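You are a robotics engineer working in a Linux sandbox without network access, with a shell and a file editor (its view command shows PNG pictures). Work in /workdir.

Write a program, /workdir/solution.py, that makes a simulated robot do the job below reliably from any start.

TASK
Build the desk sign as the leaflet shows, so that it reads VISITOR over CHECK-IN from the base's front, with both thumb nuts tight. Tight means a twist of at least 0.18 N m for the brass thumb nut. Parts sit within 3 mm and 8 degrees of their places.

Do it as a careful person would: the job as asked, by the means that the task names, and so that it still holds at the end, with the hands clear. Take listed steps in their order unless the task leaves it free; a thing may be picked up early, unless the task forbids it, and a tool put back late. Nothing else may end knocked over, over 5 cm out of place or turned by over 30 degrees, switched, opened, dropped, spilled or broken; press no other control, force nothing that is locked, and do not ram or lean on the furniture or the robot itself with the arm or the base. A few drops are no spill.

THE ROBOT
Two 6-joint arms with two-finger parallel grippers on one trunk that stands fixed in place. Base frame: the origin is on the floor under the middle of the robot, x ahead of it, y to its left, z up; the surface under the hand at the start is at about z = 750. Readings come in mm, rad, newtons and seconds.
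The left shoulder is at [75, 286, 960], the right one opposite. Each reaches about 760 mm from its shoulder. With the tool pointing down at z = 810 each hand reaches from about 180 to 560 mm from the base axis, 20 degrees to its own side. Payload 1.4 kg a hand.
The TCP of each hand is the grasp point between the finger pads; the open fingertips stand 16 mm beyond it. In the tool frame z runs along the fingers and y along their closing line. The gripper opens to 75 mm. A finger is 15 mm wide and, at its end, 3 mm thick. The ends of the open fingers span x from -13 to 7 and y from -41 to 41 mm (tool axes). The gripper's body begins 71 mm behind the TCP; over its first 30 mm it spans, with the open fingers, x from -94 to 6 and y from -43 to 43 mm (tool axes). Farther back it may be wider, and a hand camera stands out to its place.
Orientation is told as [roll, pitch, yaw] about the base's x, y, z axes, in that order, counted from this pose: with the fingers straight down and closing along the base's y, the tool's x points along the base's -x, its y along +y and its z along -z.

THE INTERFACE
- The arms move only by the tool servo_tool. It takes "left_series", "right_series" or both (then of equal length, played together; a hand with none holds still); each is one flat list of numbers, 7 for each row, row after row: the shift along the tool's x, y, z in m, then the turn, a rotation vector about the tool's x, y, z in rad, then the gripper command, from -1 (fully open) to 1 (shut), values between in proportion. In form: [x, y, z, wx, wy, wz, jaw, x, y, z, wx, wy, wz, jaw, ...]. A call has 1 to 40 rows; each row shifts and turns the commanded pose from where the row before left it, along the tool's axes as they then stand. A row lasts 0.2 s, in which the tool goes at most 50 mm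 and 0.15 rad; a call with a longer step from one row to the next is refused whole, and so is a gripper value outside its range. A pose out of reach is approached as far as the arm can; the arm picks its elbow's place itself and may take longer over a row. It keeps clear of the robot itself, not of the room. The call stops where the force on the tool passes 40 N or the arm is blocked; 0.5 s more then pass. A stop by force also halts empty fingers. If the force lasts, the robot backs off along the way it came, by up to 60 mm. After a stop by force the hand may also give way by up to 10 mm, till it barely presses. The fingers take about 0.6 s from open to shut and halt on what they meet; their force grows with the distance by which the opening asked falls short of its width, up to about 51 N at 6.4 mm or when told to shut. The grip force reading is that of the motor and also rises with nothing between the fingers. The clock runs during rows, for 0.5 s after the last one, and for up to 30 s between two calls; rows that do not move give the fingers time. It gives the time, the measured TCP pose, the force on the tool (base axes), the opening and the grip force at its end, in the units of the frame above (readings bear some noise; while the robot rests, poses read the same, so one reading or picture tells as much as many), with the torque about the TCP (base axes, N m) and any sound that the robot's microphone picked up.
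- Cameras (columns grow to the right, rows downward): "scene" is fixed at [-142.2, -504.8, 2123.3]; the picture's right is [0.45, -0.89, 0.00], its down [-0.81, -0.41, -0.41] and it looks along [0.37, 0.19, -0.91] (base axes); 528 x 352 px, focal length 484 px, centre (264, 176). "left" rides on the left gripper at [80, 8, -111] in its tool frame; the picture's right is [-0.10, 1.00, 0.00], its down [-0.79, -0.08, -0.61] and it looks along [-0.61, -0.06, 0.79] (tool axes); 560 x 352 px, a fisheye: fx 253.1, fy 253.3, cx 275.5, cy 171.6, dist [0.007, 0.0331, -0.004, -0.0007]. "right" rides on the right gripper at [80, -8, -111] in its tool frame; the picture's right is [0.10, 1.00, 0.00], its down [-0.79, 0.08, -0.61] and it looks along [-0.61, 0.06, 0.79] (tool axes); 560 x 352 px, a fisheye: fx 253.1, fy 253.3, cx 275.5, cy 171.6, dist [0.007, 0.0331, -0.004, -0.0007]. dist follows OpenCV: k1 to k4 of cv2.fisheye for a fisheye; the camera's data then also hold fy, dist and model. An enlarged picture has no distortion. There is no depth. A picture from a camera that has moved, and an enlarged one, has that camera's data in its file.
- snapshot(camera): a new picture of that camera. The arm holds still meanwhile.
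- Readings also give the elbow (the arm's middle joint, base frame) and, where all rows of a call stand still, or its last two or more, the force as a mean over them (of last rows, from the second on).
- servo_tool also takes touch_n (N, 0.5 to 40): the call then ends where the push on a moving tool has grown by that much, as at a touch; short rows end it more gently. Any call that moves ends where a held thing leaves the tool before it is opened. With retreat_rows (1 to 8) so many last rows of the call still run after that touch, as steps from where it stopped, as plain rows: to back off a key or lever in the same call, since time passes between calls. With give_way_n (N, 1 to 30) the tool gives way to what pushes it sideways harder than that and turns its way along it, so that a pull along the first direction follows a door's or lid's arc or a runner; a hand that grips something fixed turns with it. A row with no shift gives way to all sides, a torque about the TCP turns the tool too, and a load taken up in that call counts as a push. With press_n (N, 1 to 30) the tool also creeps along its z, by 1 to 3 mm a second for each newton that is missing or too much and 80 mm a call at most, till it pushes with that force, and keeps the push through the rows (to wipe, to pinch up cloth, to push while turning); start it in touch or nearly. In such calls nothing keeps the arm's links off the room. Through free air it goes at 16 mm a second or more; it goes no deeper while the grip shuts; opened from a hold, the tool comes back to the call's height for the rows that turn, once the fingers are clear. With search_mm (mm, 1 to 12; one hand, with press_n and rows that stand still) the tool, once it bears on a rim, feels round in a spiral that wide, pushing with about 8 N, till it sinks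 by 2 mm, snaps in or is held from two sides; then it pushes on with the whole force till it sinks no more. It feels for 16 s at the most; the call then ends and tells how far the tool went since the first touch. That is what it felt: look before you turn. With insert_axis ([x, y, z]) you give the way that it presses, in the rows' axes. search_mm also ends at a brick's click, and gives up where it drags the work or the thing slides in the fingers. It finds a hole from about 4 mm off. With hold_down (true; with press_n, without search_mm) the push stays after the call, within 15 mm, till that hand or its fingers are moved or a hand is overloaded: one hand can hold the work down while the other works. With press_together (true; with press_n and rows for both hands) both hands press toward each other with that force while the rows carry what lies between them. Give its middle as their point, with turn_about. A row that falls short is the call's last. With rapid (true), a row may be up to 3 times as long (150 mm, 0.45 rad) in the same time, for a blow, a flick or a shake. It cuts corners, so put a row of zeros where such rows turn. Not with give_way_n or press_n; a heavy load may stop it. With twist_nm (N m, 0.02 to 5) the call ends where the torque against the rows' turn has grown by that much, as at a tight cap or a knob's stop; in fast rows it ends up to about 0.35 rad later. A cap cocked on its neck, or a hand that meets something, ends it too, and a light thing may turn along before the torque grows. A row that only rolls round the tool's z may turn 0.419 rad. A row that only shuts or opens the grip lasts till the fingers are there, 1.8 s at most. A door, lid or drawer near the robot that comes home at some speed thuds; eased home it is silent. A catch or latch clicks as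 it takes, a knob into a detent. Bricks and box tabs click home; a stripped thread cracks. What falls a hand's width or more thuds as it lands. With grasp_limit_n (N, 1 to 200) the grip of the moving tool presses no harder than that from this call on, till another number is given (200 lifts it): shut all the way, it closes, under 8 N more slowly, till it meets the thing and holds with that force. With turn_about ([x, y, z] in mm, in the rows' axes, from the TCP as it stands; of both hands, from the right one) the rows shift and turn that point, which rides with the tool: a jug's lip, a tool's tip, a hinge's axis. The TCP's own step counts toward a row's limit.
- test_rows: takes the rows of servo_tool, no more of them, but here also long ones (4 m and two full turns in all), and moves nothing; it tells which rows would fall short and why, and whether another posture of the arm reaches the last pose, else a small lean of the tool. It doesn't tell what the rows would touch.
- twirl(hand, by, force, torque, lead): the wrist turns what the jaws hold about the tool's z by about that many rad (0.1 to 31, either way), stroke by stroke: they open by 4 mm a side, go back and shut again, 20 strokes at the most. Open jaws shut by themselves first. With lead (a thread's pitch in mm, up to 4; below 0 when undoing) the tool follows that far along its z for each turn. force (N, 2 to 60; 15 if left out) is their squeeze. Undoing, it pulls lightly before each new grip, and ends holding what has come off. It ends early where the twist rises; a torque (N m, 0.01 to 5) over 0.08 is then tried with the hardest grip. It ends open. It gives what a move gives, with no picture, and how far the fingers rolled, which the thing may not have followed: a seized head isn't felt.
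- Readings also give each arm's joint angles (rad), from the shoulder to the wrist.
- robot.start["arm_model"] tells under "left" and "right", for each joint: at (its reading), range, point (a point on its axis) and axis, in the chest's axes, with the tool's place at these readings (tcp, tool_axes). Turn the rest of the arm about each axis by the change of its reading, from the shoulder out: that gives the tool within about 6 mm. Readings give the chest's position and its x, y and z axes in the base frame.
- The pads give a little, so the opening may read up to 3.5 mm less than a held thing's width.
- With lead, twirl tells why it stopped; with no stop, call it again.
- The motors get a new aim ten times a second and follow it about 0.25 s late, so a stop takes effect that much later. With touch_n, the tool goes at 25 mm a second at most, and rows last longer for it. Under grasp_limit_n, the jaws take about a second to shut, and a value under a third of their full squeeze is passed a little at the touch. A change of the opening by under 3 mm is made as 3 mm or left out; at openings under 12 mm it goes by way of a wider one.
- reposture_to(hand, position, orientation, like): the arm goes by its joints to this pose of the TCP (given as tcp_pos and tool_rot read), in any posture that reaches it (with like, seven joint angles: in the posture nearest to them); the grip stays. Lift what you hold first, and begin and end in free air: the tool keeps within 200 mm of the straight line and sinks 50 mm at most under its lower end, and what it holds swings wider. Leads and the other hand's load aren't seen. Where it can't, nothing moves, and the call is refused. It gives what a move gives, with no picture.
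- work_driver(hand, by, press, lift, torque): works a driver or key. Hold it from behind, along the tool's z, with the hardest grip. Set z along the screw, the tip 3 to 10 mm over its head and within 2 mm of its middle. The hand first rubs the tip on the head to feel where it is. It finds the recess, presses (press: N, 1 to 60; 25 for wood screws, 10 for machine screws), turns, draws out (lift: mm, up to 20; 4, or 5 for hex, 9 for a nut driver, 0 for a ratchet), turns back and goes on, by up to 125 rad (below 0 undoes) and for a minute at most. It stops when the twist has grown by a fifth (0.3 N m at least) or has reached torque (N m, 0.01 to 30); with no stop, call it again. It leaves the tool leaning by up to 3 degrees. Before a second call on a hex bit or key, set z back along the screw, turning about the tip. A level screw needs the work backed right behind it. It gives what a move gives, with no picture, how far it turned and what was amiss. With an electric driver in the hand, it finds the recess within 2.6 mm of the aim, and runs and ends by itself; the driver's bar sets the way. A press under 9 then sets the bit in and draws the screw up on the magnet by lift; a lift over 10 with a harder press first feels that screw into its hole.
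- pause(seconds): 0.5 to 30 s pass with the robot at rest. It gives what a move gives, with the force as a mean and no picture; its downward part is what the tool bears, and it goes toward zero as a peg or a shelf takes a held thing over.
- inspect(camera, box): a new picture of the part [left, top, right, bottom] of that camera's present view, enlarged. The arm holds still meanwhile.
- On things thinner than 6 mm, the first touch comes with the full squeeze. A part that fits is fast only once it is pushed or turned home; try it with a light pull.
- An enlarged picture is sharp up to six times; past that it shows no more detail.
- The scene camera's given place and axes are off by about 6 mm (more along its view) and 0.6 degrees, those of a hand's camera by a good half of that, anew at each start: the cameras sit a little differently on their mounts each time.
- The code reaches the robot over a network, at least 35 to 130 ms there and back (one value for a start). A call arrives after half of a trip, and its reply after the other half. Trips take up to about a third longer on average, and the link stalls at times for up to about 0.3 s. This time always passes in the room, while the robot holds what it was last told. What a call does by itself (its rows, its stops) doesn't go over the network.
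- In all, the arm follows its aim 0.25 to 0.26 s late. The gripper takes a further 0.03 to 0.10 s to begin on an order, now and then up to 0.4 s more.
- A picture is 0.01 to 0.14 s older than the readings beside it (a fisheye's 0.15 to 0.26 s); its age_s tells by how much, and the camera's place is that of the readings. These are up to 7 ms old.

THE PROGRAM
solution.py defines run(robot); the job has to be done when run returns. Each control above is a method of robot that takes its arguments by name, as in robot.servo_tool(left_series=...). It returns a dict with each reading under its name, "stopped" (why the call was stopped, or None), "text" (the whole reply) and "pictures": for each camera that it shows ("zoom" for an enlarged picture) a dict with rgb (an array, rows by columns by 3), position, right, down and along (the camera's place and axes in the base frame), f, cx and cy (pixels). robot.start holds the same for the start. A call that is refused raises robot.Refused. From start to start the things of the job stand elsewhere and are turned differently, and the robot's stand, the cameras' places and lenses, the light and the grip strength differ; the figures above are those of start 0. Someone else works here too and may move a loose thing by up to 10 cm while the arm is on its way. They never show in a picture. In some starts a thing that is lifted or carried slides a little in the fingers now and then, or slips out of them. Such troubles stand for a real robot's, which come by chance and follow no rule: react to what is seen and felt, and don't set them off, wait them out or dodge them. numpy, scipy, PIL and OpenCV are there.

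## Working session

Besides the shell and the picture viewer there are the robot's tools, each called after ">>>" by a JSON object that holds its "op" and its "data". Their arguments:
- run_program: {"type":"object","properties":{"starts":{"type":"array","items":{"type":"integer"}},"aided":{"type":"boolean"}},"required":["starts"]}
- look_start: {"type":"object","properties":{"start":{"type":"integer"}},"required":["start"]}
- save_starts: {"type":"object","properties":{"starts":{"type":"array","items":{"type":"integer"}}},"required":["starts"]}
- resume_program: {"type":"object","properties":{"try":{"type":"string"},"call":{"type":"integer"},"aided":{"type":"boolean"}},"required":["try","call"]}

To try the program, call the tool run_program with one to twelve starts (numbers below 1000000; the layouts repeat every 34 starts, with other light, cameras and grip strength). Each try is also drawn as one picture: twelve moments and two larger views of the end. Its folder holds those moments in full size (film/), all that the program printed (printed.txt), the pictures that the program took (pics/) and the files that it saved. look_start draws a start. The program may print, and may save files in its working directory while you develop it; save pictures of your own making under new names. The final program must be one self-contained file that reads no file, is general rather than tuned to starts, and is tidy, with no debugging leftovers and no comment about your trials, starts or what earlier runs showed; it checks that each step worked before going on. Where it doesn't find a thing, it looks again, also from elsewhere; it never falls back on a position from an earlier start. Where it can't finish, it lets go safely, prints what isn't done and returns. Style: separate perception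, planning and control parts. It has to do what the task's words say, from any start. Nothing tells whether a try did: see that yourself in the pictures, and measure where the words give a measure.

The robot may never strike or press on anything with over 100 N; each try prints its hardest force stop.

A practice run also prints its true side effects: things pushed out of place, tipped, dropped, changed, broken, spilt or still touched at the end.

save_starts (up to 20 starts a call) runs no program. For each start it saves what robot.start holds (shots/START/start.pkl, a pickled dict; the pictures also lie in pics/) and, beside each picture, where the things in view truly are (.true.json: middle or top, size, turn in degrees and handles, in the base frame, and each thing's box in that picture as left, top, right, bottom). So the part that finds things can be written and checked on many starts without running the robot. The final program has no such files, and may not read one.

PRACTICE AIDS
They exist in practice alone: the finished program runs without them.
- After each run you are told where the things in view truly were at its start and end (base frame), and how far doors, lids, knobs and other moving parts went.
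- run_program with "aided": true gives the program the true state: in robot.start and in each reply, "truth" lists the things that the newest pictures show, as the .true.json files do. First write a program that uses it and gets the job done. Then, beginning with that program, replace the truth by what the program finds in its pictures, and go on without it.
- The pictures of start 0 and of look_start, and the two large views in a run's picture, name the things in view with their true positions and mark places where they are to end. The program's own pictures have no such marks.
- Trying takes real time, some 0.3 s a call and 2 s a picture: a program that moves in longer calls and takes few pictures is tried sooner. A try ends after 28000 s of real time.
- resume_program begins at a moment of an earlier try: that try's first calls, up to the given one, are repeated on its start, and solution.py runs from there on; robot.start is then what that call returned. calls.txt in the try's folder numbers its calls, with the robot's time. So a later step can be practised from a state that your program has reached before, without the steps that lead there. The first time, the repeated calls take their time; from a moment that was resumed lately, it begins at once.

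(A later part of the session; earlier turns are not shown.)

>>> {"op": "run_program", "data": {"starts": [29,32,31,3,34,39]}}

```text
start 29: the program ran to its end; ended at 1496 s after 739 calls; force stops 0; side effects: none; picture: runs/032_start29/film.png
truly, at the start (base frame, mm): slotted rail middle [466.0, -200.0, 771.0], turned -90.0 degrees; top rail middle [404.0, -200.0, 769.0], turned -90.0 degrees; letter c tile middle [355.0, 225.0, 774.0], turned -43.0 degrees; letter h tile middle [349.0, -500.0, 779.0], turned -90.0 degrees; letter e tile middle [562.0, 44.0, 774.0], turned -24.0 degrees; letter c tile middle [162.0, -508.0, 774.0], turned 117.0 degrees; letter k tile middle [468.0, -480.0, 774.0], turned -61.0 degrees; dash tile middle [199.0, 229.0, 774.0], turned -168.0 degrees; letter i tile middle [349.0, 100.0, 779.0], turned -90.0 degrees; letter n tile middle [222.0, -182.0, 774.0], turned 70.0 degrees; letter v tile middle [224.0, 69.0, 774.0], turned -75.0 degrees; letter i tile middle [424.0, -552.0, 779.0], turned -90.0 degrees; letter s tile middle [424.0, 152.0, 779.0], turned -90.0 degrees; letter i tile middle [186.0, -322.0, 774.0], turned 85.0 degrees; letter t tile middle [195.0, -18.0, 774.0], turned -38.0 degrees; letter o tile middle [408.0, -397.0, 774.0], turned 4.0 degrees
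truly, at the end (base frame, mm): slotted rail middle [215.0, -337.0, 757.0], turned 90.0 degrees; top rail middle [404.0, -200.0, 769.0], turned -90.0 degrees; letter c tile middle [310.0, -183.0, 789.0], turned -90.0 degrees; letter h tile middle [310.0, -115.0, 789.0], turned -90.0 degrees; letter e tile middle [310.0, -149.0, 789.0], turned -90.0 degrees; letter c tile middle [310.0, -81.0, 789.0], turned -91.0 degrees; letter k tile middle [310.0, -217.0, 789.0], turned -90.0 degrees; dash tile middle [310.0, -251.0, 789.0], turned -89.0 degrees; letter i tile middle [349.0, 100.0, 779.0], turned -90.0 degrees; letter n tile middle [310.0, -319.0, 789.0], turned -89.0 degrees; letter v tile middle [224.0, 69.0, 774.0], turned -75.0 degrees; letter i tile middle [424.0, -552.0, 779.0], turned -90.0 degrees; letter s tile middle [424.0, 152.0, 779.0], turned -90.0 degrees; letter i tile middle [309.0, -285.0, 789.0], turned -90.0 degrees; letter t tile middle [195.0, -18.0, 774.0], turned -38.0 degrees; letter o tile middle [408.0, -397.0, 774.0], turned 4.0 degrees
y", line 3245, in g
    try: return f(*a)
                ~^^^^
  File "solution.py", line 3152, in g
    r = f(*a, **k)
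  File "solution.py", line 2999, in put_rail
    mounting.run()
    ~~~~~~~~~~~~^^
  File "solution.py", line 2526, in run
    if np.all(self.felt() < seat + (2.5, 5)):
                            ~~~~~^~~~~~~~~~
TypeError: unsupported operand type(s) for +: 'float' and 'tuple'

y", line 3245, in g
    try: return f(*a)
                ~^^^^
  File "solution.py", line 3152, in g
    r = f(*a, **k)
  File "solution.py", line 2999, in put_rail
    mounting.run()
    ~~~~~~~~~~~~^^
  File "solution.py", line 2526, in run
    if np.all(self.felt() < seat + (2.5, 5)):
                            ~~~~~^~~~~~~~~~
TypeError: unsupported operand type(s) for +: 'float' and 'tuple'

trouble: there is no way to take the slotted rail
t 1496 recoveries 7 due 14 the slotted rail

start 32: the program ran to its end; ended at 1337 s after 679 calls; force stops 0; side effects: sg rail on the floor; picture: runs/032_start32/film.png
truly, at the start (base frame, mm): slotted rail middle [566.0, -300.0, 771.0], turned -90.0 degrees; top rail middle [504.0, -300.0, 769.0], turned -90.0 degrees; letter c tile middle [291.0, 10.0, 774.0], turned -152.0 degrees; letter h tile middle [449.0, -600.0, 779.0], turned -90.0 degrees; letter e tile middle [635.0, -52.0, 774.0], turned 35.0 degrees; letter c tile middle [272.0, -377.0, 774.0], turned 142.0 degrees; letter k tile middle [577.0, -544.0, 774.0], turned 23.0 degrees; dash tile middle [313.0, -314.0, 774.0], turned 39.0 degrees; letter i tile middle [449.0, 0.0, 779.0], turned -90.0 degrees; letter n tile middle [323.0, -593.0, 774.0], turned -108.0 degrees; letter v tile middle [339.0, -98.0, 774.0], turned 117.0 degrees; letter i tile middle [524.0, -652.0, 779.0], turned -90.0 degrees; letter s tile middle [525.0, 52.0, 779.0], turned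 -90.0 degrees; letter i tile middle [248.0, -661.0, 774.0], turned 35.0 degrees; letter t tile middle [407.0, 110.0, 774.0], turned 89.0 degrees; letter o tile middle [690.0, -668.0, 774.0], turned -82.0 degrees
truly, at the end (base frame, mm): slotted rail middle [-12.0, -458.0, 14.0], turned 43.0 degrees; top rail middle [504.0, -300.0, 769.0], turned -90.0 degrees; letter c tile middle [409.0, -283.0, 789.0], turned -90.0 degrees; letter h tile middle [409.0, -215.0, 789.0], turned -90.0 degrees; letter e tile middle [409.0, -249.0, 789.0], turned -90.0 degrees; letter c tile middle [409.0, -181.0, 789.0], turned -90.0 degrees; letter k tile middle [409.0, -317.0, 789.0], turned -90.0 degrees; dash tile middle [409.0, -351.0, 789.0], turned -89.0 degrees; letter i tile middle [409.0, -385.0, 789.0], turned -89.0 degrees; letter n tile middle [409.0, -419.0, 789.0], turned -90.0 degrees; letter v tile middle [339.0, -98.0, 774.0], turned 117.0 degrees; letter i tile middle [531.0, -651.0, 779.0], turned -89.0 degrees; letter s tile middle [525.0, 52.0, 779.0], turned -90.0 degrees; letter i tile middle [248.0, -661.0, 774.0], turned 35.0 degrees; letter t tile middle [407.0, 110.0, 774.0], turned 89.0 degrees; letter o tile middle [690.0, -668.0, 774.0], turned -82.0 degrees
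y", line 3245, in g
    try: return f(*a)
                ~^^^^
  File "solution.py", line 3152, in g
    r = f(*a, **k)
  File "solution.py", line 2999, in put_rail
    mounting.run()
    ~~~~~~~~~~~~^^
  File "solution.py", line 2526, in run
    if np.all(self.felt() < seat + (2.5, 5)):
                            ~~~~~^~~~~~~~~~
TypeError: unsupported operand type(s) for +: 'float' and 'tuple'

t 1337 recoveries 8 due 14 the slotted rail

start 31: the program ran to its end; ended at 1207 s after 558 calls; force stops 0; side effects: none; picture: runs/032_start31/film.png
truly, at the start (base frame, mm): slotted rail middle [478.0, -75.0, 771.0], turned 95.0 degrees; top rail middle [404.0, -100.0, 769.0], turned -90.0 degrees; letter c tile middle [357.0, 304.0, 774.0], turned -178.0 degrees; letter h tile middle [349.0, -400.0, 779.0], turned -90.0 degrees; letter e tile middle [580.0, 151.0, 774.0], turned 48.0 degrees; letter c tile middle [191.0, -243.0, 774.0], turned -177.0 degrees; letter k tile middle [486.0, -502.0, 774.0], turned 168.0 degrees; dash tile middle [185.0, 324.0, 756.0], turned -44.0 degrees; letter i tile middle [350.0, 200.0, 779.0], turned -90.0 degrees; letter n tile middle [303.0, -515.0, 774.0], turned 156.0 degrees; letter v tile middle [221.0, 137.0, 774.0], turned -114.0 degrees; letter i tile middle [424.0, -452.0, 779.0], turned -90.0 degrees; letter s tile middle [425.0, 252.0, 779.0], turned -90.0 degrees; letter i tile middle [187.0, -57.0, 774.0], turned 135.0 degrees; letter t tile middle [309.0, 319.0, 774.0], turned -16.0 degrees; letter o tile middle [464.0, -274.0, 774.0], turned 19.0 degrees
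truly, at the end (base frame, mm): slotted rail middle [496.0, -495.0, 810.0], turned -101.0 degrees; top rail middle [386.0, -534.0, 769.0], turned 102.0 degrees; letter c tile middle [453.0, -510.0, 789.0], turned 97.0 degrees; letter h tile middle [461.0, -578.0, 789.0], turned 97.0 degrees; letter e tile middle [457.0, -544.0, 789.0], turned 97.0 degrees; letter c tile middle [465.0, -611.0, 789.0], turned 97.0 degrees; letter k tile middle [449.0, -476.0, 789.0], turned 97.0 degrees; dash tile middle [445.0, -443.0, 789.0], turned 97.0 degrees; letter i tile middle [350.0, 200.0, 779.0], turned -90.0 degrees; letter n tile middle [437.0, -375.0, 789.0], turned 97.0 degrees; letter v tile middle [221.0, 137.0, 774.0], turned -114.0 degrees; letter i tile middle [232.0, -526.0, 779.0], turned -126.0 degrees; letter s tile middle [425.0, 252.0, 779.0], turned -90.0 degrees; letter i tile middle [441.0, -409.0, 789.0], turned 97.0 degrees; letter t tile middle [309.0, 319.0, 774.0], turned -16.0 degrees; letter o tile middle [338.0, -465.0, 774.0], turned -153.0 degrees
y", line 3245, in g
    try: return f(*a)
                ~^^^^
  File "solution.py", line 3152, in g
    r = f(*a, **k)
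  File "solution.py", line 2999, in put_rail
    mounting.run()
    ~~~~~~~~~~~~^^
  File "solution.py", line 2526, in run
    if np.all(self.felt() < seat + (2.5, 5)):
                            ~~~~~^~~~~~~~~~
TypeError: unsupported operand type(s) for +: 'float' and 'tuple'

t 1207 recoveries 8 due 14 the slotted rail

start 3: the program ran to its end; ended at 1322 s after 646 calls; force stops 0; side effects: none; picture: runs/032_start3/film.png
truly, at the start (base frame, mm): slotted rail middle [567.0, -183.0, 771.0], turned -92.0 degrees; top rail middle [505.0, -181.0, 769.0], turned -92.0 degrees; letter c tile middle [415.0, 267.0, 774.0], turned 15.0 degrees; letter h tile middle [444.0, -484.0, 779.0], turned -93.0 degrees; letter e tile middle [574.0, 14.0, 774.0], turned 18.0 degrees; letter c tile middle [255.0, -279.0, 774.0], turned 32.0 degrees; letter k tile middle [665.0, -505.0, 774.0], turned -71.0 degrees; dash tile middle [375.0, 152.0, 779.0], turned -90.0 degrees; letter i tile middle [450.0, 100.0, 779.0], turned -90.0 degrees; letter n tile middle [309.0, -289.0, 774.0], turned -24.0 degrees; letter v tile middle [309.0, -102.0, 774.0], turned -150.0 degrees; letter i tile middle [516.0, -540.0, 779.0], turned -93.0 degrees; letter s tile middle [525.0, 152.0, 779.0], turned -90.0 degrees; letter i tile middle [437.0, -634.0, 774.0], turned -39.0 degrees; letter t tile middle [254.0, -143.0, 774.0], turned 178.0 degrees; letter o tile middle [546.0, -378.0, 774.0], turned -164.0 degrees
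truly, at the end (base frame, mm): slotted rail middle [296.0, -133.0, 839.0], turned -116.0 degrees; top rail middle [505.0, -181.0, 769.0], turned -92.0 degrees; letter c tile middle [380.0, -131.0, 789.0], turned -82.0 degrees; letter h tile middle [371.0, -64.0, 789.0], turned -82.0 degrees; letter e tile middle [376.0, -97.0, 789.0], turned -82.0 degrees; letter c tile middle [366.0, -30.0, 789.0], turned -82.0 degrees; letter k tile middle [385.0, -165.0, 789.0], turned -82.0 degrees; dash tile middle [390.0, -199.0, 789.0], turned -82.0 degrees; letter i tile middle [395.0, -232.0, 789.0], turned -82.0 degrees; letter n tile middle [470.0, -272.0, 768.0], turned -92.0 degrees; letter v tile middle [309.0, -102.0, 774.0], turned -150.0 degrees; letter i tile middle [516.0, -540.0, 779.0], turned -93.0 degrees; letter s tile middle [527.0, 161.0, 779.0], turned -98.0 degrees; letter i tile middle [437.0, -634.0, 774.0], turned -39.0 degrees; letter t tile middle [254.0, -143.0, 774.0], turned 178.0 degrees; letter o tile middle [546.0, -378.0, 774.0], turned -164.0 degrees
y", line 3245, in g
    try: return f(*a)
                ~^^^^
  File "solution.py", line 3152, in g
    r = f(*a, **k)
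  File "solution.py", line 2999, in put_rail
    mounting.run()
    ~~~~~~~~~~~~^^
  File "solution.py", line 2526, in run
    if np.all(self.felt() < seat + (2.5, 5)):
                            ~~~~~^~~~~~~~~~
TypeError: unsupported operand type(s) for +: 'float' and 'tuple'

t 1322 recoveries 8 due 14 the slotted rail

start 34: the program ran to its end; ended at 1126 s after 459 calls; force stops 0; side effects: sg rail is still touched; picture: runs/032_start34/film.png
truly, at the start (base frame, mm): slotted rail middle [465.0, -249.0, 771.0], turned -92.0 degrees; top rail middle [403.0, -247.0, 769.0], turned -92.0 degrees; letter c tile middle [186.0, -86.0, 774.0], turned 82.0 degrees; letter h tile middle [357.0, -541.0, 779.0], turned -90.0 degrees; letter e tile middle [517.0, 153.0, 774.0], turned -179.0 degrees; letter c tile middle [271.0, -726.0, 774.0], turned -159.0 degrees; letter k tile middle [562.0, -603.0, 774.0], turned -175.0 degrees; dash tile middle [344.0, 164.0, 774.0], turned 169.0 degrees; letter i tile middle [350.0, 50.0, 779.0], turned -90.0 degrees; letter n tile middle [153.0, -597.0, 774.0], turned 66.0 degrees; letter v tile middle [287.0, 190.0, 774.0], turned -121.0 degrees; letter i tile middle [432.0, -593.0, 779.0], turned -90.0 degrees; letter s tile middle [425.0, 102.0, 779.0], turned -90.0 degrees; letter i tile middle [313.0, -691.0, 774.0], turned 169.0 degrees; letter t tile middle [218.0, 56.0, 774.0], turned -65.0 degrees; letter o tile middle [506.0, -478.0, 774.0], turned -56.0 degrees
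truly, at the end (base frame, mm): slotted rail middle [310.0, -249.0, 821.0], turned -90.0 degrees; top rail middle [403.0, -247.0, 769.0], turned -92.0 degrees; letter c tile middle [310.0, -233.0, 789.0], turned -90.0 degrees; letter h tile middle [310.0, -165.0, 789.0], turned -90.0 degrees; letter e tile middle [310.0, -199.0, 789.0], turned -91.0 degrees; letter c tile middle [310.0, -131.0, 789.0], turned -91.0 degrees; dash tile middle [310.0, -301.0, 789.0], turned -90.0 degrees; letter i tile middle [309.0, -335.0, 789.0], turned -90.0 degrees; letter n tile middle [309.0, -369.0, 789.0], turned -90.0 degrees; letter v tile middle [287.0, 190.0, 774.0], turned -121.0 degrees; letter i tile middle [434.0, -593.0, 779.0], turned -90.0 degrees; letter s tile middle [425.0, 102.0, 779.0], turned -90.0 degrees; letter i tile middle [313.0, -691.0, 774.0], turned 169.0 degrees; letter t tile middle [218.0, 56.0, 774.0], turned -65.0 degrees; letter o tile middle [506.0, -478.0, 774.0], turned -56.0 degrees; letter r tile middle [466.0, 24.0, 774.0], turned 163.0 degrees
y", line 3245, in g
    try: return f(*a)
                ~^^^^
  File "solution.py", line 3152, in g
    r = f(*a, **k)
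  File "solution.py", line 2999, in put_rail
    mounting.run()
    ~~~~~~~~~~~~^^
  File "solution.py", line 2526, in run
    if np.all(self.felt() < seat + (2.5, 5)):
                            ~~~~~^~~~~~~~~~
TypeError: unsupported operand type(s) for +: 'float' and 'tuple'

t 1126 recoveries 8 due 14 the slotted rail

start 39: the program ran to its end; ended at 1436 s after 682 calls; force stops 0; side effects: sg b5 on the floor; picture: runs/032_start39/film.png
truly, at the start (base frame, mm): slotted rail middle [516.0, -150.0, 771.0], turned -90.0 degrees; top rail middle [454.0, -150.0, 769.0], turned -90.0 degrees; letter c tile middle [244.0, 169.0, 774.0], turned -66.0 degrees; letter h tile middle [400.0, -449.0, 779.0], turned -93.0 degrees; letter e tile middle [584.0, 92.0, 774.0], turned 25.0 degrees; letter c tile middle [243.0, -409.0, 774.0], turned -49.0 degrees; letter k tile middle [516.0, -410.0, 774.0], turned -56.0 degrees; dash tile middle [217.0, 88.0, 774.0], turned 69.0 degrees; letter i tile middle [400.0, 150.0, 779.0], turned -90.0 degrees; letter n tile middle [267.0, -95.0, 774.0], turned -80.0 degrees; letter v tile middle [356.0, 311.0, 774.0], turned -171.0 degrees; letter i tile middle [472.0, -504.0, 779.0], turned -93.0 degrees; letter s tile middle [475.0, 202.0, 779.0], turned -90.0 degrees; letter i tile middle [239.0, -220.0, 774.0], turned -13.0 degrees; letter t tile middle [256.0, 23.0, 774.0], turned -75.0 degrees; letter o tile middle [532.0, -356.0, 774.0], turned 85.0 degrees
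truly, at the end (base frame, mm): slotted rail middle [324.0, -343.0, 819.0], turned 145.0 degrees; top rail middle [517.0, -550.0, 769.0], turned -90.0 degrees; letter c tile middle [331.0, -366.0, 789.0], turned 152.0 degrees; letter h tile middle [391.0, -398.0, 789.0], turned 152.0 degrees; letter e tile middle [361.0, -382.0, 789.0], turned 152.0 degrees; letter c tile middle [421.0, -414.0, 789.0], turned 152.0 degrees; letter k tile middle [301.0, -351.0, 789.0], turned 152.0 degrees; dash tile middle [271.0, -335.0, 789.0], turned 152.0 degrees; letter i tile middle [400.0, 150.0, 779.0], turned -90.0 degrees; letter n tile middle [211.0, -303.0, 789.0], turned 152.0 degrees; letter v tile middle [356.0, 311.0, 774.0], turned -171.0 degrees; letter i tile middle [370.0, -642.0, 779.0], turned -135.0 degrees; letter s tile middle [475.0, 202.0, 779.0], turned -90.0 degrees; letter i tile middle [241.0, -319.0, 789.0], turned 152.0 degrees; letter t tile middle [256.0, 23.0, 774.0], turned -75.0 degrees; letter o tile middle [368.0, -739.0, 6.0], turned 112.0 degrees
y", line 3245, in g
    try: return f(*a)
                ~^^^^
  File "solution.py", line 3152, in g
    r = f(*a, **k)
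  File "solution.py", line 2999, in put_rail
    mounting.run()
    ~~~~~~~~~~~~^^
  File "solution.py", line 2526, in run
    if np.all(self.felt() < seat + (2.5, 5)):
                            ~~~~~^~~~~~~~~~
TypeError: unsupported operand type(s) for +: 'float' and 'tuple'

trouble: a rail is not found
t 1436 recoveries 7 due 14 the slotted rail
```

```bash
cd /workdir; cat v/mksc.txt | tr '\n' ' '; for s in 29 32 31 3 34 39; do echo == $s; sed '/STEP put_rail/,$d' runs/032_start$s/log.txt | grep -E "TROUBLE|REPLY|search|study|ERROR|W |sits.*(False|None)|trim|SKEW|LAY|check_row" | cut -c1-170; done
```

```text
0 19 1 19 2 19 4 19 5 19 6 19 7 19 8 19 9 19 10 19 11 19 12 19 13 19 14 19 15 19 16 19 17 19 18 19 19 19 20 19 21 19 22 19 23 19 24 19 25 19 26 19 27 19 == 29
  168.3 #82    trim 2.0
  230.1 #112    trim 2.5
  312.6 #149    trim 2.0
  322.5 #155    trim 3.0
  404.9 #193    trim 3.9
  481.4 #229    trim 6.5
  576.2 #274    trim 2.4
  601.7 #285    trim 2.4
  664.9 #314    trim 2.5
  720.0 #343    trim 1.5
  815.4 #389 STEP check_row CHECK-IN
  817.8 #394   sits TileC@[ 310 -183  789] None None
  817.8 #395   sits TileK@[ 310 -217  789] None None
== 32
  163.8 #78    trim 5.3
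  181.6 #88    trim 1.5
  228.3 #110    trim 2.7
  306.7 #145    trim 1.9
  321.8 #151    trim 3.1
  343.2 #161    trim 2.2
  358.5 #169    trim 1.7
  429.7 #205   study Tile@[ 581 -546  770] [ 575.  -543.1  774. ] z[-0.  0.  1.] yaw113 -> [ 580.8 -546.   769.7] z[ 0. -0.  1.] yaw113 fit 0.78
  443.5 #211    trim 4.1
  458.0 #217    trim 2.6
  532.0 #256    trim 2.4
  632.3 #302   seat 0.3 W [-0.2 -1.1 -9.1]
  648.9 #310 TROUBLE a tile is not where it was TileN@[ 324 -593  774] < confirm _conf pick handle advance fetch put_tile
  654.2 #313  search Tile [ 323.61 -593.14  774.48]
  688.1 #329    trim 2.1
  723.5 #347 STEP check_row CHECK-IN
== 31
  150.8 #71  pick right TileC@[ 190 -244  774] [ 190.2 -243.6  774. ] z[ 0. -0.  1.] yaw-87 w12 z[ 0.   -0.17 -0.98] tip[ 0. -6.  7.] c2.3 SKEW
  194.6 #90    trim 5.3
  254.0 #116    trim 2.8
  293.3 #134    trim 1.7
  328.5 #149   study Tile@[581 151 773] [580.8 150.2 774. ] z[ 0. -0.  1.] yaw138 -> [580.9 150.6 773.4] z[-0. -0.  1.] yaw138 fit 0.96
  348.9 #158    trim 2.3
  380.0 #171    trim 1.5
  465.4 #211 TROUBLE the tile has turned in the fingers None < choose_side run put_tile work run <module>
  481.5 #218    trim 6.4
  498.1 #227 TROUBLE a tile is not between the fingers None < take pick handle advance fetch put_tile
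  504.5 #231  search Tile [ 215.46 -112.85  773.96]
  644.7 #296    trim 7.1
  676.1 #309   seat 0.3 W [ 0.8  0.3 -7.7]
  701.3 #321 TROUBLE the left arm finds no way None < _go travel reach set_down handle advance fetch
  740.5 #338    trim 1.8
  770.5 #351 TROUBLE a tile is not where it was Tile-@[220  64 774] < confirm _conf pick handle advance fetch put_tile
  775.8 #354  search Tile [220.  64. 774.]
  833.1 #377    trim 2.4
  866.9 #393    trim 3.9
  883.4 #400 TROUBLE a tile is not where it was Tile-@[237  69 774] < confirm _conf pick handle advance fetch put_tile
  888.9 #403  search Tile [237.36  68.73 774.23]
  962.4 #433   seat 0.3 W [-1.5 -2.3 -0.7]
 1048.5 #479    trim 1.5
 1115.0 #512 STEP check_row CHECK-IN
 1117.9 #516   sits TileE@[310 -50 789] None None
 1117.9 #517   sits TileC@[310 -84 789] None None
 1122.6 #524   sits TileC@[310 -84 789] None None
== 3
  146.6 #75    trim 2.3
  223.1 #110    trim 2.1
  307.7 #148    trim 5.0
  330.2 #158    trim 2.1
  342.7 #164 TROUBLE a tile is not where it was TileE@[495 231 774] < confirm _conf pick handle advance fetch put_tile
  348.0 #167  search Tile [495.29 231.33 774.  ]
  385.6 #188    trim 2.0
  405.2 #198    trim 2.2
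  453.6 #220    trim 2.2
  481.4 #231   sits TileE@[ 409 -149  789] False [inf inf]
  484.4 #233   sits TileE@[ 409 -149  789] False [inf inf]
  487.6 #235   sits TileE@[ 409 -149  789] False [inf inf]
  487.6 #235 TROUBLE tile E doesn't sit in its slot TileE@[ 409 -149  789] < check_tiles put_tile work run <module> _run_code
  492.9 #238  search Tile [ 409.45 -149.34  789.  ]
  665.2 #318    trim 2.4
  694.9 #334  pick right TileK@[ 665 -505  774] [ 665.2 -505.1  774. ] z[0. 0. 1.] yaw19 w12 z[ 0.   -0.77 -0.64] tip[ 0.  6. 18.] c4.1 SKEW
  802.7 #381    trim 8.5
  821.6 #390    trim 2.8
  855.6 #406    trim 3.4
  966.8 #460 STEP check_row CHECK-IN
== 34
  165.8 #72 TROUBLE a tile is not where it was TileC@[185 -85 774] < confirm _conf pick handle advance fetch put_tile
  171.3 #75  search Tile [185.27 -84.61 774.  ]
  211.0 #88    trim 2.0
  260.9 #110    trim 2.1
  306.0 #129    trim 1.6
  349.7 #149    trim 2.8
  376.2 #160    trim 3.2
  389.4 #166    trim 1.6
  433.9 #182 TROUBLE a tile is not where it was TileC@[183 -85 775] < confirm _conf pick handle advance fetch put_tile
  439.6 #185  search Tile [182.98 -85.24 774.75]
  485.8 #197 TROUBLE a tile is not where it was TileC@[182 -84 774] < confirm _conf pick handle advance fetch put_tile
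  491.2 #200  search Tile [182.45 -83.93 774.38]
  531.8 #212 TROUBLE the right arm stopped: it fell short None < send follow line pick handle advance fetch
  537.3 #215  search Tile [183.6  -83.97 774.85]
  571.9 #226 TROUBLE a tile is not where it was TileC@[184 -85 774] < confirm _conf pick handle advance fetch put_tile
  577.3 #229  search Tile [183.78 -84.61 774.46]
  624.4 #241 TROUBLE a tile is not where it was TileC@[184 -85 775] < confirm _conf pick handle advance fetch put_tile
  629.8 #244  search Tile [184.28 -84.99 774.92]
  676.7 #256 TROUBLE a tile is not where it was TileC@[184 -84 774] < confirm _conf pick handle advance fetch put_tile
  681.9 #259  search Tile [184.31 -84.02 774.3 ]
  813.6 #310    trim 8.1
  827.5 #316    trim 2.5
  865.5 #334    trim 1.7
  898.8 #350    trim 3.4
 1063.0 #425 STEP check_row CHECK-IN
== 39
  152.6 #73    trim 1.9
  190.2 #89    trim 3.1
  210.4 #97    trim 1.7
  244.0 #113    trim 2.2
  255.6 #119    trim 4.2
  306.8 #143   sits TileH@[360 -65 789] None None
  330.9 #152    trim 6.3
  386.1 #176    trim 2.8
  421.2 #193    trim 1.8
  498.0 #228    trim 2.4
  566.9 #258    trim 2.5
  594.7 #269    trim 3.4
  736.7 #336    trim 1.6
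  754.5 #346 STEP check_row CHECK-IN
```

```bash
cd /workdir; for s in 29 32 31 3 34 39; do echo == $s; sed -n '/STEP put_rail/,/ERROR/{p;/ERROR/q}' runs/032_start$s/log.txt | cut -c1-150 | awk '/ mount /{printf "%s", substr($0,index($0,"mount")+5,16); next} {print ""; printf "%s", $0}'; echo; done
```

```text
== 29

  821.7 #401 STEP put_rail True
  821.7 #401  pick right Rail@[ 466 -200  764] [ 465.7 -200.1  763.8] z[0. 0. 1.] yaw0 w28 z[ 0.  0. -1.] tip[   0. -115.   -6.] c0.0
  826.2 #403   confirm Rail@[ 466 -199  764] fit 0.88 [-0.  -0.   0.1  0.8  1.3 -0.3]
  837.0 #409   held gap 27.4
  843.2 #412   in hand fit 0.79 (tool axes) [ 0.2 -0.4  0.2 -0.  -0.4  0.4]
  843.2 #412   as_seen fit 0.63 [0.  0.8 1.1 0.7] [139.8 150.7] g [136.6 133.5] g [138.4 135.3] g [117.8 127.2] g [117.4 127.6] g [113.3 127.1] g [114.5 116.4] g [112.8 112. ] g [62.3 62.9] gap
  884.3 #428 ERROR Traceback (most recent call last):
== 32

  726.5 #356 STEP put_rail True
  726.5 #356  pick right Rail@[ 564 -300  764] [ 564.1 -299.9  763.9] z[-0. -0.  1.] yaw180 w28 z[ 0.  0. -1.] tip[   0. -115.   -6.] c0.0
  733.3 #358   confirm Rail@[ 566 -299  764] fit 0.94 [ 0.  -0.  -0.1  1.6  1.2 -0.4]
  741.5 #362    trim 3.8
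  744.5 #364   held gap 27.4
  754.8 #367   in hand fit 0.76 (tool axes) [ 0.1  0.3 -0.3  0.5  0.5  0.3]
  754.8 #367   as_seen fit 0.60 [ 0.  -0.3  0.3  0.4] [139.2 149.4] g [136.2 133.7] g [138.3 135.6] g [113.  125.1] g [112.  118.2] g [112.  110.2] g [61.2 62.4] gap
  786.0 #382 ERROR Traceback (most recent call last):
== 31

 1126.8 #526 STEP put_rail True
 1126.8 #526  pick right Rail@[478 -76 764] [477.9 -75.9 763.8] z[ 0. -0.  1.] yaw5 w28 z[ 0.  0. -1.] tip[  0. -70.  -6.] c3.8
 1131.3 #528   confirm Rail@[478 -75 764] fit 0.92 [-0.  -0.   0.   0.   0.4  0.1]
 1138.6 #532   held gap 27.5
 1144.6 #535   in hand fit 0.77 (tool axes) [-0.1 -0.1  0.5 -2.4 -0.5  0.1]
 1144.6 #535   as_seen fit 0.79 [-0.   0.6  1.4  0.3] [139.6 152. ] g [137.1 135. ] g [138.7 136.5] g [118.4 128.2] g [117.8 129.3] g [113.8 129.9] g [113.5 112.3] g [113.1 111.3] g [62.4 64.9] gap
 1182.2 #549 ERROR Traceback (most recent call last):
== 3

  969.3 #469 STEP put_rail True
  969.3 #469  pick right Rail@[ 566 -183  764] [ 566.4 -183.4  763.9] z[0. 0. 1.] yaw-2 w28 z[ 0.  0. -1.] tip[   0. -124.   -6.] c0.8
  974.6 #471   confirm Rail@[ 566 -183  763] fit 0.90 [-0.   0.  -0.  -0.9  0.2 -0.6]
  986.2 #477   held gap 27.5
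  993.0 #480   in hand fit 0.66 (tool axes) [-0.2  0.1  0.6 -0.9 -1.1 -0. ]
  993.0 #480   as_seen fit 0.56 [-0.2  0.8  3.6  0.7] [136.8 148.3] g [136.6 133.7] g [135.4 131.3] g
 1011.1 #489    trim 3.1 [115.4 127.4] g [112.9 112.6] g [112.7 110.6] g [63.4 63.4] gap
 1022.5 #494 ERROR Traceback (most recent call last):
== 34

 1067.3 #434 STEP put_rail True
 1067.3 #434  pick right Rail@[ 465 -248  764] [ 465.1 -248.3  763.8] z[0. 0. 1.] yaw-2 w28 z[ 0.  0. -1.] tip[   0. -115.   -6.] c0.0
 1075.3 #436   confirm Rail@[ 465 -248  764] fit 0.94 [ 0.   0.  -0.1  0.1 -0.  -0. ]
 1087.1 #442   held gap 27.5
 1093.3 #445   in hand fit 0.82 (tool axes) [ 0.1  0.1  0.1 -0.5 -0.2 -0.2]
 1093.3 #445   as_seen fit 0.74 [ 0.1 -0.3  2.   0.4] [137.2 149.9] g [137.6 136.7] g [137.5 135. ] g
 1113.2 #454    trim 1.9 [113.9 125. ] g [112.7 111.2] g [112.6 110.5] g [63.5 63.5] gap
 1126.1 #459 ERROR Traceback (most recent call last):
== 39

  758.5 #355 STEP put_rail True
  758.5 #355  pick right Rail@[ 516 -150  764] [ 515.7 -150.3  763.9] z[ 0. -0.  1.] yaw-0 w28 z[ 0.  0. -1.] tip[   0. -115.   -6.] c0.0
  765.4 #357   confirm Rail@[ 516 -149  763] fit 0.93 [-0.  -0.   0.   0.7  0.9 -1. ]
  776.9 #363   held gap 27.5
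  783.1 #366   in hand fit 0.89 (tool axes) [-0.1  0.2  0.6 -0.4 -1.1 -0.5]
  783.1 #366   as_seen fit 0.78 [0.1 0.8 1.7 0.6] [138.7 150.9] g [137.5 134.3] g [138.1 135.6] g
  803.7 #376    trim 2.4 [118.7 128.8] g [111.9 125.3] g [112.2 111.1] g [112.1 110. ] g [62.4 62.9] gap
  820.0 #382 ERROR Traceback (most recent call last):
```

```bash
cd /workdir && wc -l src/*.py && cat mk.sh build.py e8.py && cat src/00_head.py src/10_geometry.py src/20_arm.py
```

```text
    26 src/00_head.py
   121 src/10_geometry.py
   151 src/20_arm.py
   318 src/30_shapes.py
   224 src/40_picture.py
   156 src/45_adjust.py
   312 src/50_find.py
    78 src/55_letters.py
   153 src/60_scene.py
   231 src/70_plan.py
   380 src/75_grasps.py
   229 src/80_hand.py
   278 src/85_skills.py
   228 src/90_worker.py
   196 src/95_job.py
  3081 total
#!/bin/bash
cd /workdir; cat devx.py devlog.py $1 > v/_extra.py; python build.py v/_extra.py; python -c "import ast;ast.parse(open('solution.py').read())"
import glob,sys
def source(dev=False):
    fs=sorted(glob.glob('/workdir/src/*.py'))
    return ''.join(open(f).read() for f in fs).rstrip()+'\n'
if __name__=='__main__':
    open('/workdir/sol.py','w').write(source())
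    if len(sys.argv)>1:
        extra=open(sys.argv[1]).read() if sys.argv[1]!='final' else ''
        open('/workdir/solution.py','w').write(source()+('\n\n'+extra if extra else ''))
LIMIT, RESUME, MAXTR = 4000, None, 7
class Enough(BaseException): pass
def run(robot):
    res = RESUME.get(start_number()) if RESUME else None
    job = begin(robot, res); t0 = PX[0].t; n = [0]
    if not res:
        shots = []; wrap(Hand, 'look', None, lambda r, c, h: shots.append(r) if job.scene is None else None)
        def keep0(r, c, s):
            for p in shots: p.masks = {}
            dump(dict(scene=job.scene, arms={k: h.arm for k, h in job.hands.items()}, survey=shots), 'survey0.pkl')
        wrap(Worker, 'read_letters', lambda s, t: (keep0(0, 0, s), shots.clear()) if shots else None)
    def check(s, *a):
        if PX[0].t - t0 > LIMIT: raise Enough()
    for name in ('put_tile', 'put_rail', 'start_nut', 'tighten_nut'): wrap(Job, name, check)
    def count(s):
        n[0] += 1
        if n[0] > MAXTR: raise Enough()
    wrap(Job, 'recover', count)
    try:
        trouble = job.work(); job.leave()
        print('trouble:', trouble)
    except Enough:
        pass
    except Exception:
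        log(traceback.format_exc()); print(traceback.format_exc()[-500:])
    due = job.steps_due()
    print(f't {PX[0].t:.0f} recoveries {n[0]} due {len(due)}', due[0][0] if due else '')
"""Build the desk sign: VISITOR over CHECK-IN, both thumb nuts tight.

Parts: geometry and models, perception, planning, control, the job.
Lengths are in mm, angles in rad, poses are 4 x 4 matrices in the robot's base frame.
"""
import copy
import functools
import itertools
from collections import Counter, namedtuple

import cv2
import numpy as np
from scipy import ndimage
from scipy.sparse import coo_matrix
from scipy.sparse.csgraph import connected_components
from scipy.spatial import ConvexHull, cKDTree
from scipy.spatial.transform import Rotation


class Trouble(Exception):
    """A step didn't work out; `thing` is no longer where it was thought to be."""

    def __init__(self, message, thing=None):
        super().__init__(message)
        self.thing = thing


# ======================================================================================
# Geometry
# ======================================================================================

DEG = np.pi / 180
UP = np.array([0.0, 0.0, 1.0])
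FINGERS_DOWN = np.diag([-1.0, 1.0, -1.0])


def rot_x(angle):
    c, s = np.cos(angle), np.sin(angle)
    return np.array([[1, 0, 0], [0, c, -s], [0, s, c]])


def rot_y(angle):
    c, s = np.cos(angle), np.sin(angle)
    return np.array([[c, 0, s], [0, 1, 0], [-s, 0, c]])


def rot_z(angle):
    c, s = np.cos(angle), np.sin(angle)
    return np.array([[c, -s, 0], [s, c, 0], [0, 0, 1]])


def rotation(vector):
    return cv2.Rodrigues(np.array(vector, float))[0]


def rotation_vector(matrix):
    return Rotation.from_matrix(matrix[:3, :3]).as_rotvec()


def frame(axes=None, origin=(0, 0, 0)):
    pose = np.eye(4)
    if axes is not None:
        pose[:3, :3] = axes
    pose[:3, 3] = origin
    return pose


def shift(x, y, z):
    return frame(None, (x, y, z))


def inverse(pose):
    return frame(pose[:3, :3].T, -pose[:3, :3].T @ pose[:3, 3])


def transform(pose, points):
    return np.asarray(points, float) @ pose[:3, :3].T + pose[:3, 3]


def twist_frame(twist):
    return frame(rotation(twist[:3]), twist[3:])


def nudged(pose, twist):
    """The pose turned about its own origin and shifted, both along the base's axes."""
    return frame(rotation(twist[:3]) @ pose[:3, :3], pose[:3, 3] + twist[3:])


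def difference(start, goal):
    """The twist by which `start` has to be nudged to become `goal`."""
    return np.r_[rotation_vector(goal[:3, :3] @ start[:3, :3].T), goal[:3, 3] - start[:3, 3]]


def raised(pose, height):
    return shift(0, 0, height) @ pose


def heading(vector):
    return np.arctan2(vector[1], vector[0])


def unit(vectors):
    return vectors / np.maximum(np.linalg.norm(vectors, axis=-1, keepdims=True), 1e-12)


def tool_down(position, yaw, pitch=0.0, roll=0.0):
    return frame(rot_z(yaw) @ rot_y(pitch) @ rot_x(roll) @ FINGERS_DOWN, position)


def box_corners(low, high):
    return np.array(list(itertools.product(*zip(low, high))), float)


def circle(radius, height, count, centre=(0, 0)):
    angles = (np.arange(count) + 0.5) * 2 * np.pi / count
    return np.c_[centre[0] + radius * np.cos(angles), centre[1] + radius * np.sin(angles),
                 np.full(count, float(height))]


class Solid:
    """A convex body, given by its corners."""

    def __init__(self, corners):
        self.corners = np.array(corners, float)
        self.planes = np.unique(ConvexHull(self.corners).equations.round(5), axis=0)

    @classmethod
    def box(cls, low, high):
        return cls(box_corners(low, high))

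    @classmethod
    def cylinder(cls, radius, bottom, top, centre=(0, 0)):
        return cls(np.r_[circle(radius, bottom, 12, centre), circle(radius, top, 12, centre)])

    def distance(self, points):
        """How far points lie outside the nearest face's plane; negative inside."""
        return (points @ self.planes[:, :3].T + self.planes[:, 3]).max(axis=-1)

    def hides(self, eye, points, margin=0.0):
        """Which sight lines from the eye to the points pass through the body."""
        outside = self.planes[:, :3] @ eye + self.planes[:, 3] - margin
        rate = (points - eye) @ self.planes[:, :3].T
        crossing = -outside / np.where(np.abs(rate) < 1e-9, 1e-9, rate)
        enters = np.where(rate <= -1e-9, crossing, 0).max(axis=-1)
        leaves = np.where(rate > -1e-9, crossing, 1).min(axis=-1)
        return enters < np.minimum(leaves, 1)


# ======================================================================================
# Models: the arms
# ======================================================================================

SIZES = np.array([264.0, 252.24, 44.0, 0.0, 166.3])  # upper arm, forearm, from wrist to TCP
WRIST_LINK, ELBOW_BEND = 74.0, 1.811
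JOINT_LOW = np.array([-2.2, -1.536, 0.035, -1.536, -1.536, -2.059])
JOINT_HIGH = np.array([2.2, 2.059, 3.054, 1.536, 1.536, 2.059])
HOME = np.array([0.0, 0.44, 1.44, 1.26, 0.0, 0.0])
MAX_GAP = 75.0


class Arm:
    """Kinematics of one arm, and how its true pose departs from the one that is read.

    Joints: azimuth, shoulder, elbow, wrist pitch, wrist roll, spin. The errors are joint
    offsets, the foot's tilt and the TCP's error at HOME, the camera's mount, sag under gravity,
    backlash and link sizes. The readings are zeroed at HOME by a shift of the whole arm.
    """

    OFFSET, FOOT, MOUNT, SAG, PLAY, SIZE = (slice(0, 6), slice(6, 12), slice(12, 18), slice(18, 24),
                                            slice(24, 30), slice(30, 35))
    UNITS = np.repeat([DEG, 1.0, DEG, 1.0, DEG, 1.0], [9, 3, 3, 3, 12, 5])
    TYPICAL = UNITS * np.r_[(0, 0.5, 0, -0.5, 0, 0), (0.1, -0.95, 0, -0.3, 0.3, 1.5), np.zeros(6),
                            (0.32, 0, 0.07, 0.13, 0.7, -0.6), (-0.15, -0.06, -0.03, -0.05, -0.09, -0.07),
                            (1.2, 0.4, 0.6, 0, -1.9)]
    SPREAD = UNITS * np.r_[(0.5, 0.25, 0.45, 2.5, 2.0, 2.3), (0.25, 0.4, 0.2, 0.8, 0.8, 1.0),
                           (0.22, 0.24, 0.16, 2.2, 2.2, 4.3), (0.08, 0.25, 0.03, 0.06, 0.06, 0.2),
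                           [0.025] * 6, (0.7, 0.7, 0.8, 0.6, 0.6)]

    def __init__(self, side, mount):
        self.side, self.mount = side, mount
        self.foot = np.array([60.0, -300.0 if side == "right" else 300.0, 960.0])
        self.assume(self.TYPICAL)

    def assume(self, errors):
        """Take these to be the arm's errors."""
        self.errors, self.sizes, self.zeroing = errors, SIZES + errors[self.SIZE], np.zeros(3)
        self.true_mount = self.mount @ twist_frame(errors[self.MOUNT])
        self.footing = frame(rotation(errors[self.FOOT][:3]), self.foot) @ shift(*-self.foot)
        self.zeroing = (self.forward(HOME) - self.true_tool(HOME))[:3, 3] + errors[self.FOOT][3:]
        self.footing = shift(*self.zeroing) @ self.footing
        return self

    def carry(self, motion):
        """Change the errors so that the true poses follow a rigid motion of the room."""
        errors = self.errors.copy()
        errors[self.FOOT] = np.r_[rotation_vector(motion @ self.footing),
                                  (motion @ self.true_tool(HOME) - self.forward(HOME))[:3, 3]]
        self.assume(errors)

    @staticmethod
    def _slopes(joints):
        """How far the upper arm, the forearm and the wrist link point below the level."""
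        return np.cumsum(joints[1:4]) - [np.pi / 2, ELBOW_BEND, np.pi / 2]

    def skeleton(self, joints, sizes=SIZES):
        """Places of the shoulder, the elbow and the two wrist joints."""
        slopes = self._slopes(joints)
        links = np.array([*sizes[:2], WRIST_LINK])
        out = 20 + np.r_[0, np.cumsum(links * np.cos(slopes))]
        down = np.r_[0, np.cumsum(links * np.sin(slopes))]
        return self.foot + np.c_[out * np.cos(joints[0]), out * np.sin(joints[0]), -down]

    def forward(self, joints, sizes=SIZES):
        pitch = self._slopes(joints)[2] - np.pi / 2
        axes = tool_down((0, 0, 0), joints[0], pitch, joints[4])[:3, :3] @ rot_z(joints[5])
        return frame(axes, self.skeleton(joints, sizes)[3] + axes @ sizes[2:])

    def backward(self, poses, sizes=SIZES):
        """Joints for read poses, regardless of their ranges; NaN where they are too far."""
        axes, (upper, fore) = poses[..., :3, :3], sizes[:2]
        x, y, z = np.moveaxis(poses[..., :3, 3] - axes @ sizes[2:] - self.foot, -1, 0)
        azimuth = np.arctan2(y, x)
        cos, sin = np.cos(azimuth)[..., None], np.sin(azimuth)[..., None]
        ahead = cos * axes[..., 0, :] + sin * axes[..., 1, :]
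        aside = cos * axes[..., 1, :] - sin * axes[..., 0, :]
        pitch = np.arctan2(-ahead[..., 2], -axes[..., 2, 2])
        roll, spin = np.arcsin(np.clip(aside[..., 2], -1, 1)), np.arctan2(aside[..., 0], aside[..., 1])
        out, down = np.hypot(x, y) - 20 + WRIST_LINK * np.sin(pitch), -z - WRIST_LINK * np.cos(pitch)
        cosine = (out**2 + down**2 - upper**2 - fore**2) / (2 * upper * fore)
        bend = np.arccos(np.where(np.abs(cosine) > 1, np.nan, cosine))
        shoulder = np.pi / 2 + np.arctan2(down, out) - np.arctan2(fore * np.sin(bend), upper + fore * cosine)
        elbow = bend - np.pi / 2 + ELBOW_BEND
        return np.stack([azimuth, shoulder, elbow, pitch + np.pi - shoulder - elbow, roll, spin], -1)

    def point_rates(self, joints, point):
        """How fast a point of the tool moves with each joint."""
        places = [transform(self.forward(joints + step), point) for step in np.eye(7, 6) * 1e-4]
        return (np.array(places[:6]) - places[6]) / 1e-4

    def _stretch(self, joints):
        """The elbow's bend, and the zeroing's part along the arm as a share of its length."""
        along = self.zeroing[0] * np.cos(joints[..., 0]) + self.zeroing[1] * np.sin(joints[..., 0])
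        return joints[..., 2] + np.pi / 2 - ELBOW_BEND, np.abs(along) / SIZES[:2].sum()

    def room(self, joints):
        """How far the joints are from the nearest end of range, or from too straight an elbow."""
        bend, share = self._stretch(joints)
        return np.minimum(np.minimum(joints - JOINT_LOW, JOINT_HIGH - joints).min(-1),
                          bend - np.maximum(0.14, np.sqrt(6 * share)))

    def _bending(self, joints, preload):
        """How far the joints truly lie beyond their readings. The zeroing acts through the
        elbow, and so falls short where that is nearly straight."""
        slopes = self._slopes(joints)
        upper, fore, hand = np.cos(slopes) * [1, 1, np.cos(joints[4])]
        sideways = np.sin(slopes[2]) * np.sin(joints[4])
        loads = self.errors[self.SAG] * [upper, fore, hand, fore, hand, sideways]
        bend, share = self._stretch(joints)
        short = 2 * np.arccos(np.cos(bend / 2) * np.cos(share / np.sin(max(bend, 0.2) / 2))) - abs(bend)
        sag = np.array([0, loads[:3].sum() - 0.49 * short, loads[3] + short, loads[4] - 0.51 * short, loads[5], 0])
        return self.errors[self.OFFSET] + sag + self.errors[self.PLAY] * preload

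    def true_tool(self, joints, preload=0.0):
        return self.footing @ self.forward(joints + self._bending(joints, preload), self.sizes)

    def true_camera(self, joints, preload=0.0):
        return self.true_tool(joints, preload) @ self.true_mount

    def camera_response(self, joints, preload):
        """The camera's twist, in its own axes, for one spread of each error."""
        back = inverse(self.true_camera(joints, preload))
        moved = [back @ copy.copy(self).assume(self.errors + step).true_camera(joints, preload)
                 for step in np.diag(self.SPREAD) * 0.01]
        return np.array([np.r_[rotation_vector(m), m[:3, 3]] for m in moved]).T / 0.01

    def _true_joints(self, tools):
        return self.backward(inverse(self.footing) @ tools, self.sizes)

    def rough_joints(self, tools):
        """About the joint readings at which the tool truly has these poses."""
        return self._true_joints(tools) - self.errors[self.OFFSET]

    def joints_for(self, tool, preload=0.0, margin=0.03):
        """Joint readings at which the tool truly has this pose; None if out of reach."""
        bent = self._true_joints(tool)
        if np.isnan(bent).any():
            return None
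        joints = bent - self.errors[self.OFFSET]
        for _ in range(8):
            joints, before = bent - self._bending(joints, preload), joints
            if np.abs(joints - before).max() < 0.003:
                break
        return joints if self.room(joints) > margin else None


def preload_of(command, joints):
    """To which side of its backlash each joint is driven, from -1 to 1."""
    return np.clip((command - joints) / 0.0015, -1, 1)
```

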